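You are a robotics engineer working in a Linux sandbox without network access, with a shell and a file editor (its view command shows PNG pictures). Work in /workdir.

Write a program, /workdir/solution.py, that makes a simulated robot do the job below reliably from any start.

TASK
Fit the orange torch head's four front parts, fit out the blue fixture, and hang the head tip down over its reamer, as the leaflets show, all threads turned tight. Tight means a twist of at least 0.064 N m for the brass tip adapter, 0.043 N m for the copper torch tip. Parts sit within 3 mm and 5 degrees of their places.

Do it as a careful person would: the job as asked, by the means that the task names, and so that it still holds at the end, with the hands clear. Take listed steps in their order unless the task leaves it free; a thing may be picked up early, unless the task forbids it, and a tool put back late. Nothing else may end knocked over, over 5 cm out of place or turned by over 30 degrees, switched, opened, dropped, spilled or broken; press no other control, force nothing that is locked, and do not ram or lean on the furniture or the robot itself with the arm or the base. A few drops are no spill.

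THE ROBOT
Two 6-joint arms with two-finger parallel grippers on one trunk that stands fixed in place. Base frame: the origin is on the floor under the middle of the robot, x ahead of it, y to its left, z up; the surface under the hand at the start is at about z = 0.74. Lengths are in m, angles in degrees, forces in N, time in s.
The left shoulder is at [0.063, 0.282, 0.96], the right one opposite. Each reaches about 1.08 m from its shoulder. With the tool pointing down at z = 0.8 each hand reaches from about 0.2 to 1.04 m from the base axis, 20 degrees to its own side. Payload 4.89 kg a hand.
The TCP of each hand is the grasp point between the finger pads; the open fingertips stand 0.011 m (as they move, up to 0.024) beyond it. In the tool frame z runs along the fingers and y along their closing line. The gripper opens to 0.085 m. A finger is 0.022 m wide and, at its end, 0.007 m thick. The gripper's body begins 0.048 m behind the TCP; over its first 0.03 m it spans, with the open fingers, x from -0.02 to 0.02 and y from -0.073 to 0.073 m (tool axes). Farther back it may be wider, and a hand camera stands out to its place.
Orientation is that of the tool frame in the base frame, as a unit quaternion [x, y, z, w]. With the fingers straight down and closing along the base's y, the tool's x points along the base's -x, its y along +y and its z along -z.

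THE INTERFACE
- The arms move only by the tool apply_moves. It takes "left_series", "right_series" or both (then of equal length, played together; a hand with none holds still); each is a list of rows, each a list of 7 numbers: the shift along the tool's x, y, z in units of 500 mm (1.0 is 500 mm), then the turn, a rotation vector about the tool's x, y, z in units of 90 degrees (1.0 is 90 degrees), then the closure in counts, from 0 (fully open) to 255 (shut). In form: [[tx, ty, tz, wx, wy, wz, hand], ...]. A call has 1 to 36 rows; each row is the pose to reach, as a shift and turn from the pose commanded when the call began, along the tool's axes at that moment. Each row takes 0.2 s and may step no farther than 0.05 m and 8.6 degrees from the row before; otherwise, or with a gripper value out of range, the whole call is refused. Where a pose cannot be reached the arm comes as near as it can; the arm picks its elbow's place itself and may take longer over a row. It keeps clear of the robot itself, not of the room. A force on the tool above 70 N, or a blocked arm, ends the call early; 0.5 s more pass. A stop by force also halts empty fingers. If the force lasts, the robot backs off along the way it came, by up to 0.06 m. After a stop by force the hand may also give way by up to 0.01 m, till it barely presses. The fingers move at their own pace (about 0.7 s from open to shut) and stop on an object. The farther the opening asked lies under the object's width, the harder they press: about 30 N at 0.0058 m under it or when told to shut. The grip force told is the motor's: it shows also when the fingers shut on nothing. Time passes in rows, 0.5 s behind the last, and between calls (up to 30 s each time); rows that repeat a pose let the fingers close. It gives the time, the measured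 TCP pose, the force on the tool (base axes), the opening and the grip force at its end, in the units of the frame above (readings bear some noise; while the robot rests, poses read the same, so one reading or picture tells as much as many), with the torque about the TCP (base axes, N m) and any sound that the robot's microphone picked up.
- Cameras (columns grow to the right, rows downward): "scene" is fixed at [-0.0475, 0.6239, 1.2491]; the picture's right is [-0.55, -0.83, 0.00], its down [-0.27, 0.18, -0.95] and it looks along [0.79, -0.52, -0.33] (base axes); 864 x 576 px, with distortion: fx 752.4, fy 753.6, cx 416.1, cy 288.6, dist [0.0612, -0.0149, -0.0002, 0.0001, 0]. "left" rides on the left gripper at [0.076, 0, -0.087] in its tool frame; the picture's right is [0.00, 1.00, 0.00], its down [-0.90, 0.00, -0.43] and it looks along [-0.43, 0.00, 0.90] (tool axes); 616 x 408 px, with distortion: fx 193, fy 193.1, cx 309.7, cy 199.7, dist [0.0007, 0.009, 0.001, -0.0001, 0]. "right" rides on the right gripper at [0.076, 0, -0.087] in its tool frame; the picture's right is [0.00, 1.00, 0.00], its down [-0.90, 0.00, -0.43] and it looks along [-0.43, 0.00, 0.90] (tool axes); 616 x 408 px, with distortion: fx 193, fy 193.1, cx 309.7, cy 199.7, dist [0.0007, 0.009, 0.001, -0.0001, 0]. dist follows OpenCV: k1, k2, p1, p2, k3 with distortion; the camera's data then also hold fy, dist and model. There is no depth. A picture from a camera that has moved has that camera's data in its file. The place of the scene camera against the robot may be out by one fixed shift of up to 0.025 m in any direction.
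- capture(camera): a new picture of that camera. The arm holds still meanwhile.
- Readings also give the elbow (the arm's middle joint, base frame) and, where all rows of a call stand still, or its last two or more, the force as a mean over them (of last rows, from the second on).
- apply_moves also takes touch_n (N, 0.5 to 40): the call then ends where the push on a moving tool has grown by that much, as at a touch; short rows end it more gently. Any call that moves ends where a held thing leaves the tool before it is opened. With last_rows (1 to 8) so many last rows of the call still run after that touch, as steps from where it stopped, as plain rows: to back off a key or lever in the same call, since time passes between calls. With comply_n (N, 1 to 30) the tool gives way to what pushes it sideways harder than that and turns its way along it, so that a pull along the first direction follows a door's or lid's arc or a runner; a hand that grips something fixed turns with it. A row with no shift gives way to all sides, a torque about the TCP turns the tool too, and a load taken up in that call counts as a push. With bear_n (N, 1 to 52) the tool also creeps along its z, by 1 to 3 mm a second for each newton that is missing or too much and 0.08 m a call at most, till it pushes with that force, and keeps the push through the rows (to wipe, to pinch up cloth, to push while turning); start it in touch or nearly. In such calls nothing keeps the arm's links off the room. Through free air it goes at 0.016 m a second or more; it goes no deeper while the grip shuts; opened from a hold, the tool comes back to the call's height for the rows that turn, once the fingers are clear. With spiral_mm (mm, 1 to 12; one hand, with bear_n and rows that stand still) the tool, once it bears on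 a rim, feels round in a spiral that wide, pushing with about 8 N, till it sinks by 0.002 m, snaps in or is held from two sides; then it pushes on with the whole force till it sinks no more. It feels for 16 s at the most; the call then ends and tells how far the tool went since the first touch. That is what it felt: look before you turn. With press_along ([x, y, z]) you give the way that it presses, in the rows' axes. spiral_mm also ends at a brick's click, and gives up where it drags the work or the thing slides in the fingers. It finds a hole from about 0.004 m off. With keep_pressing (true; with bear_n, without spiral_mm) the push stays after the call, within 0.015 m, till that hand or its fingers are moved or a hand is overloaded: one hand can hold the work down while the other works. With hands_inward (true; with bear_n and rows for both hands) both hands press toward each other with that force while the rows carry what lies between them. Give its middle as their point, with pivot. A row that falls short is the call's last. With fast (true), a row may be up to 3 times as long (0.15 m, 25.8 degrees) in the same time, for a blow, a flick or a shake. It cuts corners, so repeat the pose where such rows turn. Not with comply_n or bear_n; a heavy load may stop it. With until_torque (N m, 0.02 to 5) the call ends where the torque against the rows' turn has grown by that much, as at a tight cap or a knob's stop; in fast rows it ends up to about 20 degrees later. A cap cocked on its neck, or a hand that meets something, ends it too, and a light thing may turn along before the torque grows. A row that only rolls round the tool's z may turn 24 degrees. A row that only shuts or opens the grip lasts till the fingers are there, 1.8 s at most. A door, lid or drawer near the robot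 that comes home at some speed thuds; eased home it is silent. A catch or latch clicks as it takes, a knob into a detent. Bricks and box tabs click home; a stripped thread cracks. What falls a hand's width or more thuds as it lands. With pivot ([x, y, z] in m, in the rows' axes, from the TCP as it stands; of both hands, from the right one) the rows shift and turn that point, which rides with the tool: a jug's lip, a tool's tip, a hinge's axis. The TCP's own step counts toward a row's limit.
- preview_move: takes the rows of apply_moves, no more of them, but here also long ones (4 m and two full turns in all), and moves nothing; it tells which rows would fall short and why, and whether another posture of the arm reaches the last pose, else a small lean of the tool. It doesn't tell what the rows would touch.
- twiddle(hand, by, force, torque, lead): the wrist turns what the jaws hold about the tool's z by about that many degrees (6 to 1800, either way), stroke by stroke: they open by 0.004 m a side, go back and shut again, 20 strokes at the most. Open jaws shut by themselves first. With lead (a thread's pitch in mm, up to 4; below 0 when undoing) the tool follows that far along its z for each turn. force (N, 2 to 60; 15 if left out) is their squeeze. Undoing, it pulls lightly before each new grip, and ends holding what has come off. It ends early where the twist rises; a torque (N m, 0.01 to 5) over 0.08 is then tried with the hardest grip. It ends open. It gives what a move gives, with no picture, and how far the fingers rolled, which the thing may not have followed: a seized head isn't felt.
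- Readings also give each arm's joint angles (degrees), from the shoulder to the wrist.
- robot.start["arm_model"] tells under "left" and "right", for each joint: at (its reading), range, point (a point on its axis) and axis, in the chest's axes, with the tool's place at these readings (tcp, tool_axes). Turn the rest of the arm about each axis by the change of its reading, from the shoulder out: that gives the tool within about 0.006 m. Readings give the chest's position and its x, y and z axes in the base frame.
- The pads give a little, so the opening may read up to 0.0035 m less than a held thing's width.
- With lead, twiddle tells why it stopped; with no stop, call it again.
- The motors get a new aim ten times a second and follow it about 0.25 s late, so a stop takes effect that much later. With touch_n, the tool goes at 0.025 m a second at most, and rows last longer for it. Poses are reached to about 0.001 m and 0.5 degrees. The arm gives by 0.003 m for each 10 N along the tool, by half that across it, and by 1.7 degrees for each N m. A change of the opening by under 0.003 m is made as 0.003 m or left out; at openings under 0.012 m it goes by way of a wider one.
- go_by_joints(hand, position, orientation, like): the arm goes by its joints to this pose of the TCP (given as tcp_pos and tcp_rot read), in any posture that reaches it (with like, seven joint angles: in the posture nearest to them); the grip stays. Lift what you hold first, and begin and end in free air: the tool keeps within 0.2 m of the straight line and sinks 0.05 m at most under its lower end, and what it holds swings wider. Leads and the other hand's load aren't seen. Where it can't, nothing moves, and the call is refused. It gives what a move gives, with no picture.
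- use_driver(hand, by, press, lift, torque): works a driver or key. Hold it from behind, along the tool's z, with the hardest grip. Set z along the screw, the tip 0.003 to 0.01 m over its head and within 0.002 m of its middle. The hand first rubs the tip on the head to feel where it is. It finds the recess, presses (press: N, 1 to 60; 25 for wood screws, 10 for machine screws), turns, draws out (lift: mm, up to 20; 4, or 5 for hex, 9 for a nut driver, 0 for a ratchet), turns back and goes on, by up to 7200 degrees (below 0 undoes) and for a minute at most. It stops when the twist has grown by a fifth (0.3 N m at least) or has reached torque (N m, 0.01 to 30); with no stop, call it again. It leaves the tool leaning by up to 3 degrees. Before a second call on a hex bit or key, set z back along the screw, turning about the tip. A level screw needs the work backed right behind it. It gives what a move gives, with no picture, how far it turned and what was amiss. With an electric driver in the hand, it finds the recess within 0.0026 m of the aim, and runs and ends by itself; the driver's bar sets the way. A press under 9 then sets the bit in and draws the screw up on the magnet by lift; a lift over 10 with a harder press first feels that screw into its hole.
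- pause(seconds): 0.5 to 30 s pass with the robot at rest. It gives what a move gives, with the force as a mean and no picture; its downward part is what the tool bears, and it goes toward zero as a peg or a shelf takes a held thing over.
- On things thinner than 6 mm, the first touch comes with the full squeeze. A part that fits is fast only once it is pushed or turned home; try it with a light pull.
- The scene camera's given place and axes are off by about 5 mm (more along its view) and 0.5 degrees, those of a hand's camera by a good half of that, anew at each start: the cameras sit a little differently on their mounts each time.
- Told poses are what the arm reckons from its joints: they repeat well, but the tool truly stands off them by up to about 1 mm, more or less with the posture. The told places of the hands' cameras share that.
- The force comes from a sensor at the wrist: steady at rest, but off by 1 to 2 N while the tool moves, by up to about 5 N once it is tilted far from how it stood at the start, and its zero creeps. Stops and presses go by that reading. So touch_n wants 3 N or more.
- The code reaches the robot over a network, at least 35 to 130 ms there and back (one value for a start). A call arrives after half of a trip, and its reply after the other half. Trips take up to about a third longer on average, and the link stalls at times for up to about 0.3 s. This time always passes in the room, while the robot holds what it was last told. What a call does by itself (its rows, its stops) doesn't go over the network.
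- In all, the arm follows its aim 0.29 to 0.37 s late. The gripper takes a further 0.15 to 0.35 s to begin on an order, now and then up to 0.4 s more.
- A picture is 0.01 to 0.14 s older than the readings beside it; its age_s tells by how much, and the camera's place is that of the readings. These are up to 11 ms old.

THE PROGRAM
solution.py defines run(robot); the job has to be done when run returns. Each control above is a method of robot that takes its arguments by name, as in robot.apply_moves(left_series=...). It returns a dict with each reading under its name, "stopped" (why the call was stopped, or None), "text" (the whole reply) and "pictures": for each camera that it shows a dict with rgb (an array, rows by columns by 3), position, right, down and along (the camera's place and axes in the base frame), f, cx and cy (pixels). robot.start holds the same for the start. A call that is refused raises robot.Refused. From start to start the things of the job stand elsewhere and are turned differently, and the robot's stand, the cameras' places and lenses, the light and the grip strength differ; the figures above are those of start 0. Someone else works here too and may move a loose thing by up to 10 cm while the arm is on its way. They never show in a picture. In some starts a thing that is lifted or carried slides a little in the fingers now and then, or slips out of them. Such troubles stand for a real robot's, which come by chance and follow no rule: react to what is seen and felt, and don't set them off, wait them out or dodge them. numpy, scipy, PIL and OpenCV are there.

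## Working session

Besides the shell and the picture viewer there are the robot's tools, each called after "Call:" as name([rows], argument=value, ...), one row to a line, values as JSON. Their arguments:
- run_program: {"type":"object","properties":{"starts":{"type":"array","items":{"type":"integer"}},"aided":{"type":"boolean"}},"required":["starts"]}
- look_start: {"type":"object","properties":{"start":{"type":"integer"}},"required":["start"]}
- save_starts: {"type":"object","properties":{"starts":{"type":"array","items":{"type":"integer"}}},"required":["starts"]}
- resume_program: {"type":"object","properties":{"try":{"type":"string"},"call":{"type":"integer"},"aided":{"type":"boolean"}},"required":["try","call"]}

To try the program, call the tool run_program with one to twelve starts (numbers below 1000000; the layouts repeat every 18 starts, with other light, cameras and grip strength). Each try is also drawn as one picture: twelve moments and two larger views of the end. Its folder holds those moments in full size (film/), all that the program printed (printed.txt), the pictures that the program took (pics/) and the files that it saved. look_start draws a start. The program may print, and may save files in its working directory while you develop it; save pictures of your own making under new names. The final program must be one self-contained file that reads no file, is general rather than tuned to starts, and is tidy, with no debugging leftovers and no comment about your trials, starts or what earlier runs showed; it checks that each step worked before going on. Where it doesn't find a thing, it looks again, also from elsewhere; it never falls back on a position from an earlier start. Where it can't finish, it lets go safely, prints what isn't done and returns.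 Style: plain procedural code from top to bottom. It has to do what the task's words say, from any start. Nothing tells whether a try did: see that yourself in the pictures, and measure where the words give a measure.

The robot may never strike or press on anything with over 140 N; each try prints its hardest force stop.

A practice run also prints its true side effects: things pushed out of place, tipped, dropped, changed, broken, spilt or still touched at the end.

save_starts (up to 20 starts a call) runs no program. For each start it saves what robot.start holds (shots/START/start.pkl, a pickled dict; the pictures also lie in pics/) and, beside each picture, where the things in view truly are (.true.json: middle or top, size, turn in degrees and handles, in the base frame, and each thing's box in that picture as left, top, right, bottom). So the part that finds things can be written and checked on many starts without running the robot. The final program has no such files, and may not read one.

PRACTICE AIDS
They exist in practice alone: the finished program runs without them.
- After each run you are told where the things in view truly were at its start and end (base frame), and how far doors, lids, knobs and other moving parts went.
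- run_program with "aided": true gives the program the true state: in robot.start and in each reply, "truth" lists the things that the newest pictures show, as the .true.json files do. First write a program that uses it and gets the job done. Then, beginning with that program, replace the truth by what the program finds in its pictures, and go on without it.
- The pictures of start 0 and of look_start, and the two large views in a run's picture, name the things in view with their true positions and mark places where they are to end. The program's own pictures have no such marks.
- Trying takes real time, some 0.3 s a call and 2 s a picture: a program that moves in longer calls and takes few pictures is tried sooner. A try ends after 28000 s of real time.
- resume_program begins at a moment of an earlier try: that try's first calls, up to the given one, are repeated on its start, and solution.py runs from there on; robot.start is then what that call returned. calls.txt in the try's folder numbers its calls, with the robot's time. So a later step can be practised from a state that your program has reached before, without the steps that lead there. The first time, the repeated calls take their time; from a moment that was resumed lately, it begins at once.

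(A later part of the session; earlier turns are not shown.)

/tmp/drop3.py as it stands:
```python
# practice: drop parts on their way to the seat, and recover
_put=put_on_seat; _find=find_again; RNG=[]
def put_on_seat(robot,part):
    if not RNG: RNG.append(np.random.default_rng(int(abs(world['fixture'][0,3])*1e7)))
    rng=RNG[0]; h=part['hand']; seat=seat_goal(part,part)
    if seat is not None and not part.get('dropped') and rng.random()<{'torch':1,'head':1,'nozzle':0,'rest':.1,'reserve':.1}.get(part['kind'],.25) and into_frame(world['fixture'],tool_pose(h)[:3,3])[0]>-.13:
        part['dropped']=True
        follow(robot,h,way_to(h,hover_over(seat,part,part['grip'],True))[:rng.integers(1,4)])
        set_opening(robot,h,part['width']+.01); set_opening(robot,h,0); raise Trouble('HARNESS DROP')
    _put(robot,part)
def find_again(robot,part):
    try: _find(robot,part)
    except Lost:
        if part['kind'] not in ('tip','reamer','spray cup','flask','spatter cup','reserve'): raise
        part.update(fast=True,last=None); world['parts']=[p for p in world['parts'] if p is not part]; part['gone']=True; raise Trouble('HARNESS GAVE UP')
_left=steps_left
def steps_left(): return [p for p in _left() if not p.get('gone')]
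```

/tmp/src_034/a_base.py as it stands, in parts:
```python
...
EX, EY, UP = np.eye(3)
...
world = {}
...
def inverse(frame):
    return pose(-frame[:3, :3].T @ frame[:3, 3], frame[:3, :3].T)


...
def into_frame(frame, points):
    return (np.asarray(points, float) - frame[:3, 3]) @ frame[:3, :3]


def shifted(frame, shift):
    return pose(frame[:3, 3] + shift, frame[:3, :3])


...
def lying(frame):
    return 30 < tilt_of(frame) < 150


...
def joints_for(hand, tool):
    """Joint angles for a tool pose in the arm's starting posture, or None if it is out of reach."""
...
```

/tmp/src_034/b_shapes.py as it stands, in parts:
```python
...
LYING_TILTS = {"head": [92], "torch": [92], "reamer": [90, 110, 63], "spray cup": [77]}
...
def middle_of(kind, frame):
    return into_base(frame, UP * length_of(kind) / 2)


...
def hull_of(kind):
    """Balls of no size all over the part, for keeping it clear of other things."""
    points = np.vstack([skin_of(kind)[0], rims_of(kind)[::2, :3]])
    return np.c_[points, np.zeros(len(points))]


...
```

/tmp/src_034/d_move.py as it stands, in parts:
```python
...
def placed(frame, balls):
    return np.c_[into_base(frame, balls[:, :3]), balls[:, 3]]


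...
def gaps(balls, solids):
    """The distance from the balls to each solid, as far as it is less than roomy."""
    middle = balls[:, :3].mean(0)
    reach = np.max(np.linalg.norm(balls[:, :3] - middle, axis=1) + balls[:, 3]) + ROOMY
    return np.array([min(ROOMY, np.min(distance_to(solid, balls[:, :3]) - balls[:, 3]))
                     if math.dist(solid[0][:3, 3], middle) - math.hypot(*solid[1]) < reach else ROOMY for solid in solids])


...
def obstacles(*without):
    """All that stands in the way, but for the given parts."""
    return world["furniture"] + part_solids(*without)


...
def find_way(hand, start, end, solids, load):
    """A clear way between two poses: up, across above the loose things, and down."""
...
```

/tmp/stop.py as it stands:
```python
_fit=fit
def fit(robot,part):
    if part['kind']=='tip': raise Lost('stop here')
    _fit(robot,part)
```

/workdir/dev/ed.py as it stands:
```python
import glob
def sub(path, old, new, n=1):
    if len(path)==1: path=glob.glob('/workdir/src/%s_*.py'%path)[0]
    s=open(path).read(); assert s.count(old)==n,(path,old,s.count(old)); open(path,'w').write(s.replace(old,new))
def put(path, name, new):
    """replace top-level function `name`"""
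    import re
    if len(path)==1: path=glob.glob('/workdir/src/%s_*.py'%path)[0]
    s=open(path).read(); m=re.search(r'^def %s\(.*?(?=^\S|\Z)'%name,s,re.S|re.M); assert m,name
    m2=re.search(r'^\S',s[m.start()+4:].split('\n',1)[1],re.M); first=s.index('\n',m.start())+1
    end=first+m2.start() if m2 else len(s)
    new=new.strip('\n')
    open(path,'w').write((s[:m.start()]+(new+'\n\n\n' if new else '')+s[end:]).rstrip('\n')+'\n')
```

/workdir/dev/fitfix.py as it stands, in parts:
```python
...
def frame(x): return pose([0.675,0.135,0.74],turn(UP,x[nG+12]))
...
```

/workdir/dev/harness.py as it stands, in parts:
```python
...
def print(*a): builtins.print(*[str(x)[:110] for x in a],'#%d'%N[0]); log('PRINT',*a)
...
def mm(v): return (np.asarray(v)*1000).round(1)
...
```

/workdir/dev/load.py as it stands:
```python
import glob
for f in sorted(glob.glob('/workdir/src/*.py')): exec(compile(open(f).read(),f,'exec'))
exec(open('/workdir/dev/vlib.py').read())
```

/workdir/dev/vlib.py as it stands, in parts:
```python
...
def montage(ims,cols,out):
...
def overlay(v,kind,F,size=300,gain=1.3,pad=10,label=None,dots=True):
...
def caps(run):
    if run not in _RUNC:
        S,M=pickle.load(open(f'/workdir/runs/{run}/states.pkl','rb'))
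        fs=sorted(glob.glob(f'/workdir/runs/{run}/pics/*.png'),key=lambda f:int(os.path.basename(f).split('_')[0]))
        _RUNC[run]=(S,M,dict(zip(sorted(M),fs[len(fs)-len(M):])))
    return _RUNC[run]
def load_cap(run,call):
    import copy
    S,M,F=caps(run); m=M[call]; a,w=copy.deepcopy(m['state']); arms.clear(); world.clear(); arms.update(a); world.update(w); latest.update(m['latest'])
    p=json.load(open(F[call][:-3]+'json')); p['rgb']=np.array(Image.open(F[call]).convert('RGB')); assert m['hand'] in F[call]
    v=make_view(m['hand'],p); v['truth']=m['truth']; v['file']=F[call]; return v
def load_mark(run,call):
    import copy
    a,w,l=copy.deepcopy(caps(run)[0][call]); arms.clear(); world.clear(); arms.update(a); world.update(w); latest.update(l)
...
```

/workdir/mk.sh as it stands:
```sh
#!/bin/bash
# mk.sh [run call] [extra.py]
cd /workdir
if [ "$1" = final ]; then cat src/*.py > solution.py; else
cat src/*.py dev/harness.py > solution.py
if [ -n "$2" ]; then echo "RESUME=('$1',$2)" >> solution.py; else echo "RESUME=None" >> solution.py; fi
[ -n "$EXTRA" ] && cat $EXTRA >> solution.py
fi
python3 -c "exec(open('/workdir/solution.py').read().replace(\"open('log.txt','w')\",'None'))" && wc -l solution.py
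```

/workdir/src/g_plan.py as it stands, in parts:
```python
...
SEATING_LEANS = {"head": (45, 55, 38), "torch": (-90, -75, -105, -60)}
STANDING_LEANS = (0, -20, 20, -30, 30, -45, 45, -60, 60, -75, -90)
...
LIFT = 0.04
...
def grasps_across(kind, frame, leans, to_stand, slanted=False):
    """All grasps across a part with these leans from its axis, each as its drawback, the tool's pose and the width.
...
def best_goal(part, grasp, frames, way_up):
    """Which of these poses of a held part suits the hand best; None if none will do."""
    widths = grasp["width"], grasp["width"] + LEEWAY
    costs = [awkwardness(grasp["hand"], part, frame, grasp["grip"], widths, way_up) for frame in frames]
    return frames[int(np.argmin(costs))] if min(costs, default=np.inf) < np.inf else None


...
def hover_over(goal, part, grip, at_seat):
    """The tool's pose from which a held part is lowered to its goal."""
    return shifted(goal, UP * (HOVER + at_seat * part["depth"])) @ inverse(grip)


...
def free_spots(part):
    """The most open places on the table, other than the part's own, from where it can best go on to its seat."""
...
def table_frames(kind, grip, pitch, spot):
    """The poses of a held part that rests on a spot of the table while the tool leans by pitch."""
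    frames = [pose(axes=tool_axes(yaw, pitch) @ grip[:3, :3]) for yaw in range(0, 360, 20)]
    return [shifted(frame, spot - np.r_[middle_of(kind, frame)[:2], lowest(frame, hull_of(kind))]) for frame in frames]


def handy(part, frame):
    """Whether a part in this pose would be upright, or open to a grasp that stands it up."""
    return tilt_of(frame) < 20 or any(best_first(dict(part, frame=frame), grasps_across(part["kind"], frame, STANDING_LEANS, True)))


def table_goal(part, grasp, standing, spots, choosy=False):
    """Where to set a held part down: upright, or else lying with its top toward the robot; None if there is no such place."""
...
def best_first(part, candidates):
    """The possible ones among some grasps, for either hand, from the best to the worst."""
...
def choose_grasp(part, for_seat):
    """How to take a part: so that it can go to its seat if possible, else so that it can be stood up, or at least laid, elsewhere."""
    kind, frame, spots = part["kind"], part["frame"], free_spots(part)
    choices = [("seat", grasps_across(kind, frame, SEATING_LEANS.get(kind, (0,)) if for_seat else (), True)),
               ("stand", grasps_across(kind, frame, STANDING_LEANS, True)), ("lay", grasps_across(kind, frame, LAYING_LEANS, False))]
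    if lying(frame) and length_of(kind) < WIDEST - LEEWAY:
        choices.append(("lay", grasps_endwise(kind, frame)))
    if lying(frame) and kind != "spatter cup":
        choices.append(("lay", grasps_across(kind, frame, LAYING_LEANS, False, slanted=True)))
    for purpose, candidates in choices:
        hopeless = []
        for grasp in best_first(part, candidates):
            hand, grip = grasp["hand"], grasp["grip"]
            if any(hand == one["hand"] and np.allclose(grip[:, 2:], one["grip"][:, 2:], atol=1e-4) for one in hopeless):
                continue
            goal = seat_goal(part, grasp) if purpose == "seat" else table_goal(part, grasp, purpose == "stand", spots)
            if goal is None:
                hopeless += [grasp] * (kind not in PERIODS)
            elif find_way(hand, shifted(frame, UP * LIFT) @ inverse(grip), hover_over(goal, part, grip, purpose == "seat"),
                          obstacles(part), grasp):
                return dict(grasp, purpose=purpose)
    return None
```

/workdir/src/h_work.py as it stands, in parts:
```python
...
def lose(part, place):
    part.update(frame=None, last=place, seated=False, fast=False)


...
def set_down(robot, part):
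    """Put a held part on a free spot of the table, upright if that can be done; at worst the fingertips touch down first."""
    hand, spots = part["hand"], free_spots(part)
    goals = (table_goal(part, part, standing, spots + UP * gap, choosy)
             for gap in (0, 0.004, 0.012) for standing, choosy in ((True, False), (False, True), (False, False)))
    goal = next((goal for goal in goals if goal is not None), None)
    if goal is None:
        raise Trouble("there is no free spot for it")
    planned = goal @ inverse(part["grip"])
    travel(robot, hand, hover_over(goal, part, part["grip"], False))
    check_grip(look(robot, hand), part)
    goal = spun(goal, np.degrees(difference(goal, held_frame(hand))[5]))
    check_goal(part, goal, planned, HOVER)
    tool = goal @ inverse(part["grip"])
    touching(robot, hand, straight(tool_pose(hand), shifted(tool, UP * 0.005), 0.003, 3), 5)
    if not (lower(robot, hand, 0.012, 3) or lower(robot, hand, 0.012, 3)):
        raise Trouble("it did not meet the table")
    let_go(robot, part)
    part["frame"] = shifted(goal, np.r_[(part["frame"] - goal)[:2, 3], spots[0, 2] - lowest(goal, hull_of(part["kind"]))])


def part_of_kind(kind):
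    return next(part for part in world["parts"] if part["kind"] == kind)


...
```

```bash
cd /workdir && cat > /tmp/t2.py <<'EOF'
exec(open('/workdir/dev/load.py').read())
import time
for mark in (142,156):
    load_mark('035_start62',mark)
    part=part_of_kind('diffuser'); spots=free_spots(part); F=part['frame']; print(mm(spots))
    for g in best_first(part,grasps_across('diffuser',F,STANDING_LEANS,True)):
        G=g['grip']; goal=table_goal(part,g,True,spots)
        way=goal is not None and find_way(g['hand'],shifted(F,UP*LIFT)@inverse(G),hover_over(goal,part,G,False),obstacles(part),g)
        print(g['hand'],'%.1f'%g['cost'],mm(G[:3,3]),'lean %.0f'%np.degrees(np.arctan2(-G[0,2],-G[2,2])),None if goal is None else mm(goal[:3,3]),bool(way), joints_for(g['hand'],F@inverse(G)).round(), None if goal is None else joints_for(g['hand'],goal@inverse(G)).round())
    print([ (mm(f[:3,3]),mm(h)) for f,h in world['leaflets']])
    print([(p['kind'],mm(p['frame'][:3,3])) for p in world['parts']])
EOF
python3 /tmp/t2.py
```

```text
[[580.6  19.7 740. ]
 [580.7 -70.3 740. ]
 [250.6  34.6 740. ]
 [250.6 124.6 740. ]
 [250.5 214.6 740. ]]
right 9.3 [12.3  0.  27.7] lean 60 None False [  41.   47.   93.  156.  116. -123.] None
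left 10.4 [-14.5   0.   16.3] lean -90 None False [ 22.  38. 100. 137.  90.   2.] None
right 10.8 [13.7  0.  28.5] lean 60 None False [  41.   47.   94.  156.  116. -123.] None
right 10.8 [12.3  0.  27.7] lean 60 None False [  41.   47.   93.  156.  116. -123.] None
right 11.0 [-14.5   0.   16.3] lean -90 None False [ 32.  46.  83. 129.  90.  52.] None
left 11.9 [-14.5   0.   16.3] lean -90 None False [ 22.  38. 100. 137.  90.   2.] None
left 11.9 [-18.    0.   16.3] lean -90 None False [ 22.  37. 100. 138.  90.   2.] None
right 12.5 [-14.5   0.   16.3] lean -90 None False [ 32.  46.  83. 129.  90.  52.] None
right 12.5 [-18.    0.   16.3] lean -90 None False [ 32.  46.  84. 129.  90.  52.] None
right 15.3 [12.3  0.  27.7] lean 60 None False [  41.   47.   93.  156.  116. -123.] None
right 15.4 [19.8  0.  32. ] lean 60 None False [  41.   46.   94.  156.  116. -122.] None
left 16.4 [-14.5   0.   16.3] lean -90 None False [ 22.  38. 100. 137.  90.   2.] None
left 16.4 [-25.    0.   16.3] lean -90 None False [ 22.  37. 102. 138.  90.   2.] None
right 17.0 [-14.5   0.   16.3] lean -90 None False [ 32.  46.  83. 129.  90.  52.] None
right 17.0 [-25.    0.   16.3] lean -90 None False [ 32.  45.  84. 130.  90.  52.] None
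right 18.8 [-14.7   0.   22.5] lean -75 None False [ 36.  45.  90. 143. 102.  55.] None
right 20.3 [-14.7   0.   22.5] lean -75 None False [ 36.  45.  90. 143. 102.  55.] None
right 20.5 [-16.8   0.   23.1] lean -75 None False [ 36.  45.  90. 143. 102.  55.] None
right 24.8 [-14.7   0.   22.5] lean -75 None False [ 36.  45.  90. 143. 102.  55.] None
right 25.8 [-23.6   0.   24.9] lean -75 None False [ 37.  45.  90. 143. 103.  56.] None
[(array([ 716., -226.,  871.]), array([153., 214.,   6.])), (array([ 793. , -227.9,  840. ]), array([  8., 214., 110.])), (array([698.5, 347.1, 871. ]), array([153., 214.,   6.])), (array([774.6, 335.8, 840. ]), array([  8., 214., 110.]))]
[('head', array([424.9, 184.3, 757.2])), ('adapter', array([425.8, 184.9, 942.1])), ('diffuser', array([606.2,  61.1, 750. ])), ('tip', array([480.4, 374.9, 752.2])), ('nozzle', array([540.6, 266.3, 740.3])), ('reamer', array([480.5, 324.3, 744.3])), ('rest', array([ 449.6, -222.3,  740.3])), ('spray cup', array([ 583.2, -238. ,  740.2])), ('flask', array([221.6, -83.4, 740.5])), ('spatter cup', array([ 363.6, -316.2,  740.2])), ('reserve', array([ 522.5, -275.9,  740.4])), ('reserve', array([ 534. , -434.5,  740.2])), ('reserve', array([ 331.7, -200.7,  740.4]))]
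[[ 595.6   64.7  740. ]
 [ 580.7  -25.3  740. ]
 [ 250.6   34.6  740. ]
 [ 250.6  124.6  740. ]
 [ 580.7 -115.3  740. ]]
right 9.8 [12.3  0.  27.7] lean 60 None False [  39.   43.  102.  162.  115. -125.] None
left 10.4 [-14.5   0.   16.3] lean -90 None False [ 26.  39.  97. 136.  90.   6.] None
right 11.0 [-14.5   0.   16.3] lean -90 None False [ 29.  42.  92. 133.  90.  49.] None
right 11.3 [12.3  0.  27.7] lean 60 None False [  39.   43.  102.  162.  115. -125.] None
right 11.7 [13.7  0.  28.5] lean 60 None False [  39.   43.  102.  162.  115. -125.] None
left 11.9 [-14.5   0.   16.3] lean -90 None False [ 26.  39.  97. 136.  90.   6.] None
left 11.9 [-18.   -0.   16.3] lean -90 None False [ 26.  39.  98. 136.  90.   6.] None
right 12.5 [-14.5   0.   16.3] lean -90 None False [ 29.  42.  92. 133.  90.  49.] None
right 12.5 [-18.   -0.   16.3] lean -90 None False [ 29.  41.  92. 134.  90.  49.] None
right 15.8 [12.3  0.  27.7] lean 60 None False [  39.   43.  102.  162.  115. -125.] None
left 16.4 [-14.5   0.   16.3] lean -90 None False [ 26.  39.  97. 136.  90.   6.] None
left 16.4 [-25.   -0.   16.3] lean -90 None False [ 26.  38.  99. 137.  90.   6.] None
right 17.0 [-14.5   0.   16.3] lean -90 None False [ 29.  42.  92. 133.  90.  49.] None
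right 17.0 [-25.   -0.   16.3] lean -90 None False [ 30.  41.  93. 134.  90.  50.] None
right 21.5 [19.8  0.  32. ] lean 60 None False [  39.   43.  102.  162.  115. -124.] None
[(array([ 716., -226.,  871.]), array([153., 214.,   6.])), (array([ 793. , -227.9,  840. ]), array([  8., 214., 110.])), (array([698.5, 347.1, 871. ]), array([153., 214.,   6.])), (array([774.6, 335.8, 840. ]), array([  8., 214., 110.]))]
[('head', array([424.9, 184.3, 757.2])), ('adapter', array([425.8, 184.9, 942.1])), ('diffuser', array([591.1,  16.1, 750. ])), ('tip', array([480.4, 374.9, 752.2])), ('nozzle', array([540.6, 266.3, 740.3])), ('reamer', array([480.5, 324.3, 744.3])), ('rest', array([ 449.6, -222.3,  740.3])), ('spray cup', array([ 583.2, -238. ,  740.2])), ('flask', array([221.6, -83.4, 740.5])), ('spatter cup', array([ 363.6, -316.2,  740.2])), ('reserve', array([ 522.5, -275.9,  740.4])), ('reserve', array([ 534. , -434.5,  740.2])), ('reserve', array([ 331.7, -200.7,  740.4]))]
```

```bash
cd /workdir && cat > /tmp/e2.py <<'EOF'
exec(open('/workdir/dev/ed.py').read())
put('g','handy','''def handy(part, frame):
    """Whether a part that lay in this pose would be open to the grasp that best turns it upright."""
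    leans = SEATING_LEANS.get(part["kind"], (-45, 45))
    return any(best_first(dict(part, frame=frame), grasps_across(part["kind"], frame, leans, True)))
''')
EOF
python3 /tmp/e2.py && python3 /tmp/t1.py && sed -n '/^def handy/,/^def best_first/p' src/g_plan.py
```

```text
lay right
[[580.6  19.7 740. ]
 [580.7 -70.3 740. ]
 [250.6  34.6 740. ]
 [250.6 124.6 740. ]
 [250.5 214.6 740. ]]
False [591.  16. 750.] 160.0 False 0.09642314910888672Traceback (most recent call last):
  File "/tmp/t1.py", line 8, in <module>
    t=time.time(); F=table_goal(part,part,False,spots,choosy); print(choosy,mm(F[:3,3]),np.degrees(np.arctan2(F[1,2],F[0,2])),handy(part,F),time.time()-t)
                                                                               ~^^^^^^
TypeError: 'NoneType' object is not subscriptable
```

```bash
cd /workdir && cat > /tmp/t3.py <<'EOF'
exec(open('/workdir/dev/load.py').read())
import time
for mark in (142,):
    load_mark('035_start62',mark)
    part=part_of_kind('diffuser'); g=choose_grasp(part,True); print(g['purpose'],g['hand'])
    part.update(g); lose(part,middle_of('diffuser',part['frame'])); spots=free_spots(part)
    for spot in spots:
        t=time.time(); out=[]
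        for F in table_frames('diffuser',part['grip'],60-90,spot):
            out.append('%d:%s%s'%(np.degrees(np.arctan2(F[1,2],F[0,2])),'H'*handy(part,F),'g'*(best_goal(part,part,[F],.04) is not None)))
        print(mm(spot),' '.join(out),round(time.time()-t,1))
EOF
python3 /tmp/t3.py
```

```text
lay right
[580.6  19.7 740. ] 0:g 20: 40: 59:g 80:Hg 100:g 119:g 140:g 160:g 180:g -160: -140: -120:g -99:Hg -80:Hg -59:Hg -40:g -19:g 2.0
[580.7 -70.3 740. ] 0: 20:g 40:g 59:g 80:Hg 100:Hg 119:g 140:g 160:g 180: -160: -140:g -120:g -99:g -80:Hg -59:Hg -40:g -19:g 1.5
[250.6  34.6 740. ] 0:Hg 20:Hg 40:g 59:H 80: 100: 119: 140: 160: 180: -160: -140: -120: -99:g -80:g -59:g -40:Hg -19:Hg 1.1
[250.6 124.6 740. ] 0:g 20: 40: 59:H 80: 100: 119: 140: 160: 180: -160: -140: -120: -99: -80:Hg -59:Hg -40:Hg -19:Hg 1.3
[250.5 214.6 740. ] 0: 20:H 40:H 59:H 80: 100: 119: 140: 160: 180: -160: -140: -120: -99: -80:H -59: -40: -19: 1.2
```

```bash
cd /workdir && cat > /tmp/e3.py <<'EOF'
exec(open('/workdir/dev/ed.py').read())
put('g','handy','''def facing_robot(part, frame):
    return frame[0, 2] < -0.3


def handy(part, frame):
    """Whether a part that lay in this pose would be open to the grasp that best turns it upright."""
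    leans = SEATING_LEANS.get(part["kind"], (-45, 45))
    return any(best_first(dict(part, frame=frame), grasps_across(part["kind"], frame, leans, True)))
''')
put('g','table_goal','''def table_goal(part, grasp, standing, spots, wishes):
    """Where to set a held part down: upright, or else lying as wished; None if there is no such place."""
    kind, grip = part["kind"], grasp["grip"]
    lean = np.degrees(np.arctan2(-grip[0, 2], -grip[2, 2]))
    pitch = lean if standing else lean - np.sign(lean) * LYING_TILTS.get(kind, [90])[0]
    if abs(grip[1, 2]) > 0.5 or abs(lean) > 170:
        pitch = 0
    for spot in spots:
        frames = [frame for frame in table_frames(kind, grip, pitch, spot)
                  if gaps(placed(frame, hull_of(kind)), obstacles(part)[1:]).min() > 0.015
                  and (not lying(frame) or all(wish(part, frame) for wish in wishes))]
        goal = best_goal(part, grasp, frames, 0.04)
        if goal is not None:
            return goal
    return None
''')
sub('g','table_goal(part, grasp, purpose == "stand", spots)','table_goal(part, grasp, purpose == "stand", spots, [facing_robot])')
sub('h','''    goals = (table_goal(part, part, standing, spots + UP * gap, choosy)
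             for gap in (0, 0.004, 0.012) for standing, choosy in ((True, False), (False, True), (False, False)))
''','''    choices = (True, [facing_robot, handy]), (False, [facing_robot, handy]), (False, [handy]), (False, [facing_robot])
    goals = (table_goal(part, part, standing, spots + UP * gap, wishes) for gap in (0, 0.004, 0.012) for standing, wishes in choices)
''')
EOF
python3 /tmp/e3.py && sed -n '/^def facing_robot/,/^def best_first/p' src/g_plan.py && EXTRA=/tmp/stop.py ./mk.sh 035_start62 117
```

```text
def facing_robot(part, frame):
    return frame[0, 2] < -0.3


def handy(part, frame):
    """Whether a part that lay in this pose would be open to the grasp that best turns it upright."""
    leans = SEATING_LEANS.get(part["kind"], (-45, 45))
    return any(best_first(dict(part, frame=frame), grasps_across(part["kind"], frame, leans, True)))


def table_goal(part, grasp, standing, spots, wishes):
    """Where to set a held part down: upright, or else lying as wished; None if there is no such place."""
    kind, grip = part["kind"], grasp["grip"]
    lean = np.degrees(np.arctan2(-grip[0, 2], -grip[2, 2]))
    pitch = lean if standing else lean - np.sign(lean) * LYING_TILTS.get(kind, [90])[0]
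    if abs(grip[1, 2]) > 0.5 or abs(lean) > 170:
        pitch = 0
    for spot in spots:
        frames = [frame for frame in table_frames(kind, grip, pitch, spot)
                  if gaps(placed(frame, hull_of(kind)), obstacles(part)[1:]).min() > 0.015
                  and (not lying(frame) or all(wish(part, frame) for wish in wishes))]
        goal = best_goal(part, grasp, frames, 0.04)
        if goal is not None:
            return goal
    return None


def best_first(part, candidates):
2144 solution.py
```

Call:
resume_program(try="035_start62", call=117, aided=true)

```text
start 62: the program ran to its end; ended at 504 s after 81 calls; force stops 0; side effects: none; picture: runs/036_start62/film.png
truly, at the start (base frame, m): reamer middle [0.48, 0.325, 0.763], turned -90.0 degrees; head rest middle [0.449, -0.222, 0.8], turned -116.0 degrees; small oil flask middle [0.221, -0.083, 0.786], turned 167.0 degrees; yellow spatter cup middle [0.363, -0.316, 0.757], turned -88.0 degrees; silver reserve nozzle middle [0.331, -0.2, 0.776], turned 47.0 degrees; silver reserve nozzle middle [0.533, -0.433, 0.776], turned -116.0 degrees; silver reserve nozzle middle [0.522, -0.275, 0.776], turned -115.0 degrees; orange torch head middle [0.444, 0.266, 0.837], turned 84.0 degrees; brass spray cup middle [0.582, -0.237, 0.753], turned -88.0 degrees; brass tip adapter middle [0.518, 0.122, 0.756], turned 63.0 degrees; copper torch tip middle [0.48, 0.375, 0.766], turned -90.0 degrees; copper torch nozzle middle [0.54, 0.267, 0.776], turned 119.0 degrees; fixture leaflet middle [0.736, -0.228, 0.873], turned -92.0 degrees; torch head leaflet middle [0.718, 0.346, 0.873], turned -98.0 degrees
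truly, at the end (base frame, m): reamer middle [0.48, 0.325, 0.763], turned -90.0 degrees; head rest middle [0.449, -0.222, 0.8], turned -116.0 degrees; small oil flask middle [0.221, -0.083, 0.786], turned 167.0 degrees; yellow spatter cup middle [0.363, -0.316, 0.757], turned -88.0 degrees; silver reserve nozzle middle [0.331, -0.2, 0.776], turned 47.0 degrees; silver reserve nozzle middle [0.533, -0.433, 0.776], turned -116.0 degrees; silver reserve nozzle middle [0.522, -0.275, 0.776], turned -115.0 degrees; orange torch head middle [0.425, 0.185, 0.853], turned 88.0 degrees; brass spray cup middle [0.582, -0.237, 0.753], turned -88.0 degrees; brass tip adapter middle [0.425, 0.185, 0.958], turned -18.0 degrees; white gas diffuser middle [0.425, 0.185, 0.953], turned -157.0 degrees; copper torch tip middle [0.48, 0.375, 0.766], turned -90.0 degrees; copper torch nozzle middle [0.54, 0.267, 0.776], turned 119.0 degrees
Stopped: stop here #197
Not known to be in place: tip, nozzle, reamer, rest, spray cup, flask, spatter cup, reserve, reserve, reserve, #198
```

```bash
cd /workdir && sed "s/{'torch':1,'head':1,'nozzle':0,'rest':.1,'reserve':.1}.get(part\['kind'\],.25)/{'adapter':.3,'diffuser':.2,'tip':.3,'reserve':.25,'torch':.3,'head':.3,'nozzle':.4}.get(part['kind'],.5)/" /tmp/drop3.py > /tmp/drop5.py && EXTRA=/tmp/drop5.py ./mk.sh
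```

```text
2157 solution.py
```

Call:
run_program(starts=[64,65,66,67,68,69,70,71], aided=true)

```text
start 64: the program ran to its end; ended at 1541 s after 493 calls; force stops 0; side effects: none; picture: runs/037_start64/film.png
truly, at the start (base frame, m): reamer middle [0.735, 0.336, 0.759], turned -141.0 degrees; head rest middle [0.528, -0.229, 0.8], turned 93.0 degrees; small oil flask middle [0.848, 0.09, 0.786], turned 2.0 degrees; yellow spatter cup middle [0.589, -0.405, 0.757], turned 109.0 degrees; silver reserve nozzle middle [0.544, -0.059, 0.776], turned 99.0 degrees; silver reserve nozzle middle [0.79, -0.124, 0.776], turned 107.0 degrees; silver reserve nozzle middle [0.521, -0.429, 0.776], turned -6.0 degrees; orange torch head middle [0.675, 0.235, 0.853], turned -90.0 degrees; brass spray cup middle [0.656, -0.158, 0.753], turned 90.0 degrees; brass tip adapter middle [0.58, 0.334, 0.756], turned -83.0 degrees; white gas diffuser middle [0.56, 0.52, 0.751], turned -137.0 degrees; copper torch tip middle [0.73, 0.425, 0.766], turned -90.0 degrees; copper torch nozzle middle [0.805, 0.297, 0.776], turned -146.0 degrees; fixture leaflet middle [0.975, -0.16, 0.873], turned -89.0 degrees
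truly, at the end (base frame, m): reamer middle [0.776, 0.241, 0.753], turned -119.0 degrees; head rest middle [0.528, -0.229, 0.8], turned 93.0 degrees; small oil flask middle [0.848, 0.09, 0.786], turned 2.0 degrees; yellow spatter cup middle [0.589, -0.405, 0.757], turned 109.0 degrees; silver reserve nozzle middle [0.544, -0.059, 0.776], turned 99.0 degrees; silver reserve nozzle middle [0.79, -0.124, 0.776], turned 107.0 degrees; silver reserve nozzle middle [0.521, -0.429, 0.776], turned -6.0 degrees; orange torch head middle [0.675, 0.235, 0.853], turned -92.0 degrees; brass spray cup middle [0.656, -0.158, 0.753], turned 90.0 degrees; copper torch nozzle middle [0.675, 0.235, 0.964], turned 12.0 degrees
nozzle: HARNESS DROP #132
reamer: HARNESS DROP #187
reamer: no hand can take hold of it #201
reamer: no hand can take hold of it #214
reamer: no hand can take hold of it #246
reamer: no hand can take hold of it #259
reamer: no hand can take hold of it #272
reamer: no hand can take hold of it #304
reamer: no hand can take hold of it #317
reamer: no hand can take hold of it #330
reamer: no hand can take hold of it #376
reamer: no hand can take hold of it #389
reamer: no hand can take hold of it #402
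reamer: no hand can take hold of it #434
reamer: no hand can take hold of it #447
reamer: no hand can take hold of it #460
reamer: no hand can take hold of it #492
Stopped: the reamer could not be fitted #492
Not known to be in place: reamer, rest, spray cup, flask, spatter cup, reserve, reserve, reserve, torch #493

start 65: the program ran to its end; ended at 1689 s after 670 calls; force stops 0; side effects: none; picture: runs/037_start65/film.png
truly, at the start (base frame, m): reamer middle [0.78, 0.325, 0.763], turned -90.0 degrees; head rest middle [0.836, -0.027, 0.8], turned 98.0 degrees; small oil flask middle [0.793, -0.289, 0.786], turned 144.0 degrees; yellow spatter cup middle [0.648, -0.405, 0.757], turned -131.0 degrees; silver reserve nozzle middle [0.847, -0.166, 0.776], turned 165.0 degrees; silver reserve nozzle middle [0.638, -0.192, 0.776], turned -124.0 degrees; silver reserve nozzle middle [0.585, -0.217, 0.776], turned -20.0 degrees; orange torch head middle [0.714, 0.39, 0.766], turned 136.0 degrees; brass spray cup middle [0.714, -0.23, 0.753], turned -113.0 degrees; brass tip adapter middle [0.589, 0.408, 0.756], turned 147.0 degrees; white gas diffuser middle [0.899, 0.041, 0.751], turned -7.0 degrees; copper torch tip middle [0.78, 0.375, 0.766], turned -90.0 degrees; copper torch nozzle middle [0.66, 0.453, 0.753], turned 37.0 degrees; torch head leaflet middle [1.034, 0.326, 0.873], turned -91.0 degrees
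truly, at the end (base frame, m): reamer middle [0.75, 0.065, 0.832], turned -105.0 degrees; head rest middle [0.751, 0.065, 0.87], turned 65.0 degrees; small oil flask middle [0.771, -0.1, 0.802], turned -53.0 degrees; yellow spatter cup middle [0.682, -0.102, 0.773], turned 91.0 degrees; silver reserve nozzle middle [0.665, 0.038, 0.792], turned -165.0 degrees; silver reserve nozzle middle [0.664, -0.019, 0.792], turned -124.0 degrees; silver reserve nozzle middle [0.665, 0.095, 0.792], turned -34.0 degrees; orange torch head middle [0.751, 0.065, 1.005], turned -132.0 degrees; brass spray cup middle [0.75, -0.012, 0.823], turned -66.0 degrees; copper torch nozzle middle [0.751, 0.065, 0.894], turned 15.0 degrees
tip: HARNESS DROP #142
tip: the fingers did not close on it #162
tip: the fingers did not close on it #181
tip: the fingers did not close on it #223
tip: the fingers did not close on it #245
tip: the fingers did not close on it #265
rest: HARNESS DROP #409
flask: HARNESS DROP #509
All done. #670

start 66: the program ran to its end; ended at 1348 s after 500 calls; force stops 0; side effects: none; picture: runs/037_start66/film.png
truly, at the start (base frame, m): reamer middle [0.821, 0.227, 0.752], turned 24.0 degrees; head rest middle [0.568, -0.106, 0.8], turned -55.0 degrees; small oil flask middle [0.828, -0.344, 0.786], turned 178.0 degrees; yellow spatter cup middle [0.617, -0.428, 0.757], turned 172.0 degrees; silver reserve nozzle middle [0.756, -0.294, 0.776], turned 147.0 degrees; silver reserve nozzle middle [0.666, -0.018, 0.776], turned 146.0 degrees; silver reserve nozzle middle [0.577, -0.234, 0.776], turned 54.0 degrees; orange torch head middle [0.775, 0.135, 0.853], turned -90.0 degrees; brass spray cup middle [0.698, -0.426, 0.753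], turned -70.0 degrees; brass tip adapter middle [0.96, 0.05, 0.756], turned 154.0 degrees; white gas diffuser middle [0.891, 0.216, 0.751], turned 105.0 degrees; copper torch tip middle [0.809, 0.36, 0.754], turned 18.0 degrees; copper torch nozzle middle [0.608, 0.188, 0.776], turned 166.0 degrees
truly, at the end (base frame, m): reamer middle [0.8, 0.015, 0.832], turned -18.0 degrees; head rest middle [0.8, 0.015, 0.87], turned -71.0 degrees; yellow spatter cup middle [0.733, -0.152, 0.773], turned 90.0 degrees; silver reserve nozzle middle [0.715, -0.069, 0.792], turned -172.0 degrees; silver reserve nozzle middle [0.715, 0.045, 0.792], turned 131.0 degrees; silver reserve nozzle middle [0.715, -0.013, 0.792], turned 99.0 degrees; orange torch head middle [0.801, 0.015, 1.005], turned 1.0 degrees; brass spray cup middle [0.8, -0.062, 0.823], turned 27.0 degrees; copper torch nozzle middle [0.801, 0.015, 0.894], turned 73.0 degrees
reamer: the fingers did not close on it #196
spray cup: HARNESS DROP #276
spray cup: it has moved too far in the fingers #330
flask: HARNESS DROP #378
All done. #500

start 67: the program ran to its end; ended at 1339 s after 518 calls; force stops 0; side effects: none; picture: runs/037_start67/film.png
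truly, at the start (base frame, m): reamer middle [0.731, 0.375, 0.763], turned -92.0 degrees; head rest middle [0.642, -0.176, 0.8], turned -29.0 degrees; small oil flask middle [0.778, -0.31, 0.786], turned -88.0 degrees; yellow spatter cup middle [0.749, -0.148, 0.757], turned -138.0 degrees; silver reserve nozzle middle [0.473, -0.187, 0.776], turned 12.0 degrees; silver reserve nozzle middle [0.487, -0.056, 0.776], turned -50.0 degrees; silver reserve nozzle middle [0.817, -0.248, 0.776], turned 129.0 degrees; orange torch head middle [0.533, 0.443, 0.766], turned 170.0 degrees; brass spray cup middle [0.621, -0.378, 0.753], turned -64.0 degrees; brass tip adapter middle [0.616, 0.296, 0.756], turned 85.0 degrees; white gas diffuser middle [0.499, 0.153, 0.751], turned -137.0 degrees; copper torch tip middle [0.73, 0.425, 0.766], turned -90.0 degrees; copper torch nozzle middle [0.493, 0.443, 0.776], turned 65.0 degrees; fixture leaflet middle [0.949, -0.2, 0.873], turned -90.0 degrees
truly, at the end (base frame, m): reamer middle [0.7, 0.115, 0.832], turned -116.0 degrees; head rest middle [0.7, 0.115, 0.87], turned -15.0 degrees; small oil flask middle [0.721, -0.05, 0.802], turned -73.0 degrees; yellow spatter cup middle [0.632, -0.052, 0.773], turned -90.0 degrees; silver reserve nozzle middle [0.615, 0.087, 0.792], turned 177.0 degrees; silver reserve nozzle middle [0.615, 0.145, 0.792], turned -65.0 degrees; silver reserve nozzle middle [0.614, 0.031, 0.792], turned 60.0 degrees; orange torch head middle [0.7, 0.114, 1.005], turned 151.0 degrees; brass spray cup middle [0.7, 0.038, 0.823], turned -23.0 degrees; copper torch nozzle middle [0.7, 0.114, 0.894], turned 100.0 degrees
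reamer: HARNESS DROP #201
rest: HARNESS DROP #239
spray cup: HARNESS DROP #297
spatter cup: HARNESS DROP #363
reserve: HARNESS DROP #445
All done. #518

start 68: the program ran to its end; ended at 1743 s after 544 calls; force stops 0; side effects: none; picture: runs/037_start68/film.png
truly, at the start (base frame, m): reamer middle [0.773, 0.278, 0.753], turned 63.0 degrees; head rest middle [0.696, -0.351, 0.8], turned 82.0 degrees; small oil flask middle [0.79, -0.365, 0.786], turned 41.0 degrees; yellow spatter cup middle [0.65, -0.465, 0.757], turned -169.0 degrees; silver reserve nozzle middle [0.58, -0.181, 0.776], turned -159.0 degrees; silver reserve nozzle middle [0.877, -0.44, 0.776], turned 106.0 degrees; silver reserve nozzle middle [0.639, -0.026, 0.776], turned -177.0 degrees; orange torch head middle [0.775, 0.135, 0.853], turned -90.0 degrees; brass spray cup middle [0.907, -0.146, 0.753], turned 65.0 degrees; brass tip adapter middle [1.002, 0.051, 0.756], turned -4.0 degrees; white gas diffuser middle [0.567, 0.286, 0.751], turned -103.0 degrees; copper torch tip middle [0.825, 0.363, 0.754], turned -81.0 degrees; copper torch nozzle middle [0.737, 0.404, 0.776], turned 59.0 degrees
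truly, at the end (base frame, m): reamer middle [0.8, 0.015, 0.832], turned -140.0 degrees; head rest middle [0.8, 0.014, 0.87], turned 96.0 degrees; small oil flask middle [0.79, -0.365, 0.786], turned 41.0 degrees; yellow spatter cup middle [0.65, -0.465, 0.757], turned -169.0 degrees; silver reserve nozzle middle [0.58, -0.181, 0.776], turned -159.0 degrees; silver reserve nozzle middle [0.877, -0.44, 0.776], turned 106.0 degrees; silver reserve nozzle middle [0.639, -0.026, 0.776], turned -177.0 degrees; orange torch head middle [0.775, 0.135, 0.853], turned -92.0 degrees; brass spray cup middle [0.878, -0.019, 0.753], turned -25.0 degrees; copper torch tip middle [0.775, 0.135, 0.982], turned -106.0 degrees; copper torch nozzle middle [0.775, 0.135, 0.964], turned 89.0 degrees
spray cup: stopped in row 5 (right hand): the held thing left the tool; the commanded pose is now the measured #243
spray cup: no hand can take hold of it #257
spray cup: no hand can take hold of it #271
spray cup: no hand can take hold of it #303
spray cup: no hand can take hold of it #317
spray cup: no hand can take hold of it #331
spray cup: no hand can take hold of it #363
spray cup: no hand can take hold of it #377
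spray cup: no hand can take hold of it #391
spray cup: no hand can take hold of it #423
spray cup: no hand can take hold of it #437
spray cup: no hand can take hold of it #451
spray cup: no hand can take hold of it #483
spray cup: no hand can take hold of it #497
spray cup: no hand can take hold of it #511
spray cup: no hand can take hold of it #543
Stopped: the spray cup could not be fitted #543
Not known to be in place: spray cup, flask, spatter cup, reserve, reserve, reserve, torch #544

start 69: the program ran to its end; ended at 1540 s after 686 calls; force stops 0; side effects: none; picture: runs/037_start69/film.png
truly, at the start (base frame, m): reamer middle [0.583, 0.15, 0.759], turned 66.0 degrees; head rest middle [0.739, -0.245, 0.8], turned -6.0 degrees; small oil flask middle [0.465, -0.375, 0.786], turned -37.0 degrees; yellow spatter cup middle [0.483, -0.265, 0.757], turned 126.0 degrees; silver reserve nozzle middle [0.666, -0.431, 0.776], turned 20.0 degrees; silver reserve nozzle middle [0.731, -0.496, 0.776], turned 64.0 degrees; silver reserve nozzle middle [0.555, -0.505, 0.776], turned -33.0 degrees; orange torch head middle [0.625, 0.035, 0.853], turned -90.0 degrees; brass spray cup middle [0.744, -0.17, 0.753], turned -153.0 degrees; brass tip adapter middle [0.496, 0.076, 0.756], turned 136.0 degrees; white gas diffuser middle [0.635, 0.215, 0.751], turned -98.0 degrees; copper torch tip middle [0.711, 0.235, 0.745], turned -75.0 degrees; copper torch nozzle middle [0.647, 0.308, 0.776], turned 17.0 degrees; fixture leaflet middle [0.926, -0.384, 0.873], turned -96.0 degrees; torch head leaflet middle [0.881, 0.205, 0.873], turned -89.0 degrees
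truly, at the end (base frame, m): reamer middle [0.65, -0.085, 0.832], turned 37.0 degrees; head rest middle [0.65, -0.085, 0.87], turned 9.0 degrees; small oil flask middle [0.672, -0.25, 0.802], turned -37.0 degrees; yellow spatter cup middle [0.582, -0.251, 0.773], turned 91.0 degrees; silver reserve nozzle middle [0.565, -0.112, 0.792], turned 65.0 degrees; silver reserve nozzle middle [0.565, -0.169, 0.792], turned 118.0 degrees; silver reserve nozzle middle [0.564, -0.055, 0.792], turned -128.0 degrees; orange torch head middle [0.65, -0.085, 1.005], turned -42.0 degrees; brass spray cup middle [0.65, -0.162, 0.823], turned -108.0 degrees; copper torch nozzle middle [0.65, -0.085, 0.894], turned -163.0 degrees
adapter: it would not go onto its seat #221
nozzle: HARNESS DROP #346
reserve: HARNESS DROP #489
reserve: stopped in row 9 (right hand): the held thing left the tool; the commanded pose is now the measured o #511
reserve: it is no longer where it was #542
reserve: HARNESS DROP #631
All done. #686

start 70: the program ran to its end; ended at 1463 s after 592 calls; force stops 0; side effects: none; picture: runs/037_start70/film.png
truly, at the start (base frame, m): reamer middle [0.797, 0.187, 0.759], turned 52.0 degrees; head rest middle [0.545, -0.296, 0.8], turned -10.0 degrees; small oil flask middle [0.778, -0.441, 0.786], turned -108.0 degrees; yellow spatter cup middle [0.548, -0.422, 0.757], turned 97.0 degrees; silver reserve nozzle middle [0.537, -0.491, 0.776], turned 146.0 degrees; silver reserve nozzle middle [0.58, -0.201, 0.776], turned -108.0 degrees; silver reserve nozzle middle [0.826, -0.279, 0.776], turned 137.0 degrees; orange torch head middle [0.725, 0.085, 0.853], turned -90.0 degrees; brass spray cup middle [0.627, -0.396, 0.753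], turned -79.0 degrees; brass tip adapter middle [0.566, 0.034, 0.756], turned -113.0 degrees; white gas diffuser middle [0.652, 0.26, 0.751], turned -152.0 degrees; copper torch tip middle [0.78, 0.275, 0.766], turned -90.0 degrees; copper torch nozzle middle [0.7, 0.417, 0.776], turned 43.0 degrees
truly, at the end (base frame, m): reamer middle [0.75, -0.035, 0.832], turned 115.0 degrees; head rest middle [0.753, -0.049, 0.875], turned 0.0 degrees; small oil flask middle [0.773, -0.2, 0.802], turned -95.0 degrees; yellow spatter cup middle [0.682, -0.202, 0.773], turned 90.0 degrees; silver reserve nozzle middle [0.665, -0.12, 0.792], turned -169.0 degrees; silver reserve nozzle middle [0.665, -0.004, 0.792], turned -78.0 degrees; silver reserve nozzle middle [0.665, -0.062, 0.792], turned -6.0 degrees; orange torch head middle [0.732, 0.04, 0.847], turned -79.0 degrees; brass spray cup middle [0.75, -0.112, 0.823], turned -136.0 degrees; copper torch nozzle middle [0.742, -0.025, 0.937], turned -142.0 degrees
nozzle: HARNESS DROP #137
reamer: HARNESS DROP #211
reamer: it is no longer where it was #253
spray cup: HARNESS DROP #321
flask: HARNESS DROP #386
reserve: HARNESS DROP #460
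torch: HARNESS DROP #535
Stopped: the torch is nowhere to be seen #591
Not known to be in place: rest, flask, spatter cup, reserve, reserve, reserve, torch #592

start 71: the program ran to its end; ended at 1300 s after 509 calls; force stops 0; side effects: none; picture: runs/037_start71/film.png
truly, at the start (base frame, m): reamer middle [0.78, 0.199, 0.759], turned -13.0 degrees; head rest middle [0.823, -0.313, 0.8], turned -66.0 degrees; small oil flask middle [0.622, -0.474, 0.786], turned -5.0 degrees; yellow spatter cup middle [0.623, -0.301, 0.757], turned 28.0 degrees; silver reserve nozzle middle [0.715, -0.325, 0.776], turned 84.0 degrees; silver reserve nozzle middle [0.548, -0.052, 0.776], turned 177.0 degrees; silver reserve nozzle middle [0.598, -0.035, 0.776], turned -148.0 degrees; orange torch head middle [0.725, 0.135, 0.853], turned -90.0 degrees; brass spray cup middle [0.548, -0.32, 0.753], turned -132.0 degrees; brass tip adapter middle [0.888, 0.066, 0.756], turned 24.0 degrees; white gas diffuser middle [0.603, 0.049, 0.751], turned 0.0 degrees; copper torch tip middle [0.786, 0.365, 0.754], turned 0.0 degrees; copper torch nozzle middle [0.633, 0.257, 0.776], turned 114.0 degrees
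truly, at the end (base frame, m): reamer middle [0.75, 0.015, 0.832], turned -27.0 degrees; head rest middle [0.75, 0.015, 0.87], turned 131.0 degrees; small oil flask middle [0.771, -0.15, 0.802], turned 37.0 degrees; yellow spatter cup middle [0.682, -0.153, 0.773], turned -90.0 degrees; silver reserve nozzle middle [0.665, -0.07, 0.792], turned 129.0 degrees; silver reserve nozzle middle [0.665, -0.012, 0.792], turned -138.0 degrees; silver reserve nozzle middle [0.665, 0.045, 0.792], turned -159.0 degrees; orange torch head middle [0.75, 0.015, 1.005], turned 0.0 degrees; brass spray cup middle [0.75, -0.062, 0.823], turned -87.0 degrees; copper torch nozzle middle [0.75, 0.015, 0.894], turned -165.0 degrees
adapter: HARNESS DROP #63
tip: HARNESS DROP #146
rest: HARNESS DROP #246
flask: HARNESS DROP #327
flask: stopped in row 9 (right hand): the held thing left the tool; the commanded pose is now the measured one #349
flask: it has moved too far in the fingers #371
spatter cup: HARNESS DROP #408
All done. #509
```

```bash
cd /workdir && wc -l src/*.py | tail -1 && diff -rq src /tmp/src_034; for s in 64 68; do echo == $s; grep -v "^   #" runs/037_start$s/log.txt | grep -m1 -B12 "no hand can" | cut -c1-230; done; echo == 69; grep -v "^   #" runs/037_start69/log.txt | sed -n '/MARK adapter/,/MARK diffuser/p' | cut -c1-200 | awk '/peck/{n++; if(n%5)next} {print}'
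```

```text
 2065 total
Files src/g_plan.py and /tmp/src_034/g_plan.py differ
Files src/h_work.py and /tmp/src_034/h_work.py differ
== 64
  peck nozzle [ 0.2 -0.4 10.5]
  seated nozzle share 0.86 [-0.1  0.  10.4] [675.  236.4 973.4] tilt 0.0 az 29 ERR [-0.   1.4  0.4] true tilt 0
  seated nozzle share 0.83 [-0.4 -0.1  0.1] [674.5 236.3 963.1] tilt 0.1 az 171 ERR [-0.5  1.3 -0.9] true tilt 0
MARK reamer 174 real 536
  grasp reamer seat left cost 1.0 room 0.02 [ 0.  0. 49.] lean 0.0 side -0.0
  pregrasp reamer like 0.44 moved [ 0.4  0.2 -0. ] [735.5 337.4 759. ] tilt 0.0 az -24 ERR [ 0.5  1.4 -0. ] true tilt 0
PRINT reamer: HARNESS DROP
MARK reamer 188 real 559
  sight reamer 3 0.24 [776.  240.1 753. ] tilt 63.0 az -93; 0.14 [547.8 525.  752.6] tilt 110.0 az -120
  sight reamer 3 0.35 [775.8 242.2 752.7] tilt 110.0 az 93; 0.02 [729.6 376.4 762.8] tilt 0.0 az -91
  inspected reamer True [775.8 242.2 752.7] tilt 110.0 az 93 ERR [-0.2  1.2 -0.3] true tilt 111
  NOGRASP reamer
PRINT reamer: no hand can take hold of it
== 68
  seat rest [ 0.1 -0.2 -0. ] share 0.31
  peck rest [0.3 0.3 0.2]
  seated rest share 0.63 [ 0.  -0.7 -0.1] [799.8  14.7 869.9] tilt 0.3 az 55 ERR [-0.2  0.7 -0.1] true tilt 0
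MARK spray cup 232 real 726
  grasp spray cup seat right cost 2.2 room 0.02 [ 0.   0.  34.8] lean -0.0 side 0.0
  pregrasp spray cup like 0.59 moved [ 0.3  0.2 -0. ] [ 907.3 -146.2  753.1] tilt 0.0 az 57 ERR [ 0.3 -0.2  0.1] true tilt 0
PRINT spray cup: stopped in row 5 (right hand): the held thing left the tool; the commanded pose is now the measured one
MARK spray cup 244 real 745
  sight spray cup 3 0.73 [878.2 -19.1 752.9] tilt 180.0 az 109
  sight spray cup 3 0.55 [878.6 -18.6 752.5] tilt 180.0 az -147; 0.01 [876.7  12.6 753. ] tilt 0.0 az 180
  inspected spray cup True [878.6 -18.6 752.5] tilt 180.0 az -147 ERR [ 0.6  0.4 -0.5] true tilt 180
  NOGRASP spray cup
PRINT spray cup: no hand can take hold of it
== 69
MARK adapter 53 real 162
  grasp adapter seat left cost 0.3 room 0.02 [ 0.   0.  34.5] lean 0.0 side -0.0
  pregrasp adapter like 0.62 moved [0.8 1.5 0. ] [496.6  76.6 756.2] tilt 0.0 az -133 ERR [0.6 0.6 0.2] true tilt 0
  inhand adapter [-0.4 -0.1 34.3] lean 0.2 side 0.0 -> [ 1.5 -0.1 31. ] lean -1.7 side 0.0 shares 0.94 0.95 [621.8  35.3 999.2] tilt 2.0 az -172 ERR [-2.2  0.3  3.2] true tilt 1
  seat adapter [0.9 0.1 0. ] share 0.57
  peck adapter [-0.4  0.6 11.4]
  inhand adapter [ 1.5 -0.1 31. ] lean -1.7 side 0.0 -> [ 1.5  0.2 31.5] lean -1.7 side 0.0 shares 0.87 0.92 [624.7  34.6 995.2] tilt 0.4 az -22 ERR [-1.3 -0.4  3.2] true tilt 1
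  seat adapter [0.2 0.4 0. ] share 0.57
  peck adapter [0.7 0.1 6.5]
  peck adapter [-0.1 -1.5  6.3]
  inhand adapter [ 1.5  0.2 31.5] lean -1.7 side 0.0 -> [ 1.2  0.1 30.9] lean -2.2 side 0.0 shares 0.83 0.94 [624.5  37.3 996.6] tilt 0.7 az -173 ERR [-1.5  0.3  3.6] true tilt 0
  seat adapter [1.5 0.5 0. ] share 0.56
  peck adapter [-0.8  1.2 11.6]
  peck adapter [1.4 0.  7.4]
  peck adapter [1.4 1.2 7.2]
  peck adapter [1.4 1.9 7.5]
  peck adapter [2.1 0.9 7.4]
PRINT adapter: it would not go onto its seat
  inhand adapter [ 1.2  0.1 30.9] lean -2.2 side 0.0 -> [ 1.2  0.1 31.5] lean -2.3 side 0.0 shares 0.89 0.92 [ 628.1   37.  1023.7] tilt 0.1 az 82 ERR [-1.9 -0.   2.7] true tilt 0
  inhand adapter [ 1.2  0.1 31.5] lean -2.3 side 0.0 -> [ 1.2 -0.1 32. ] lean -2.3 side 0.0 shares 0.94 0.97 [449.4   3.9 785.4] tilt 0.3 az -179 ERR [-0.6  0.9  2.4] true tilt 0
MARK adapter 230 real 474
  grasp adapter seat left cost 0.2 room 0.02 [-0.   0.  34.5] lean -0.0 side -0.0
  pregrasp adapter like 0.65 moved [ 1.2 -1.4  0. ] [450.5   2.8 756. ] tilt 0.0 az 50 ERR [ 0.5 -0.2  0. ] true tilt 0
  inhand adapter [ 0.4 -0.1 35.1] lean -0.2 side 0.0 -> [ 0.4  0.1 35. ] lean -0.2 side -0.0 shares 0.93 0.94 [623.9  36.  995.8] tilt 0.1 az 144 ERR [ 0.9  1.  -0.2] true tilt 0
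  seat adapter [1.4 0.3 0. ] share 0.60
  seated adapter share 0.76 [1.  0.6 2.8] [625.2  35.7 960.8] tilt 0.4 az -62 ERR [0.2 0.7 0.8] true tilt 0
  seated adapter share 0.79 [1.2 0.5 0. ] [625.3  35.7 958. ] tilt 0.4 az -63 ERR [0.3 0.7 0. ] true tilt 0
MARK diffuser 254 real 597
```

```bash
cd /workdir && cat > /tmp/t4.py <<'EOF'
exec(open('/workdir/dev/load.py').read())
ims=[]
for run,kind in (('037_start64','reamer'),('037_start68','spray cup')):
    S,M,F=caps(run); end={'reamer':201,'spray cup':257}[kind]
    cs=[c for c in sorted(M) if c<=end][-3:]
    for c in cs:
        v=load_cap(run,c); p=part_of_kind(kind)
        ims.append(overlay(v,kind,p['frame'],size=330,pad=70))
    print(kind,mm(into_frame(world['fixture'],middle_of(kind,p['frame']))),p['frame'][:3,2])
montage(ims,3,'/tmp/m.png')
EOF
python3 /tmp/t4.py
```

```text
reamer [100.9   3.9  13. ] [-0.0527 -0.8894  0.454 ]
spray cup [ 103.5 -154.2   12.9] [-0.  0. -1.]
(990, 660)
```

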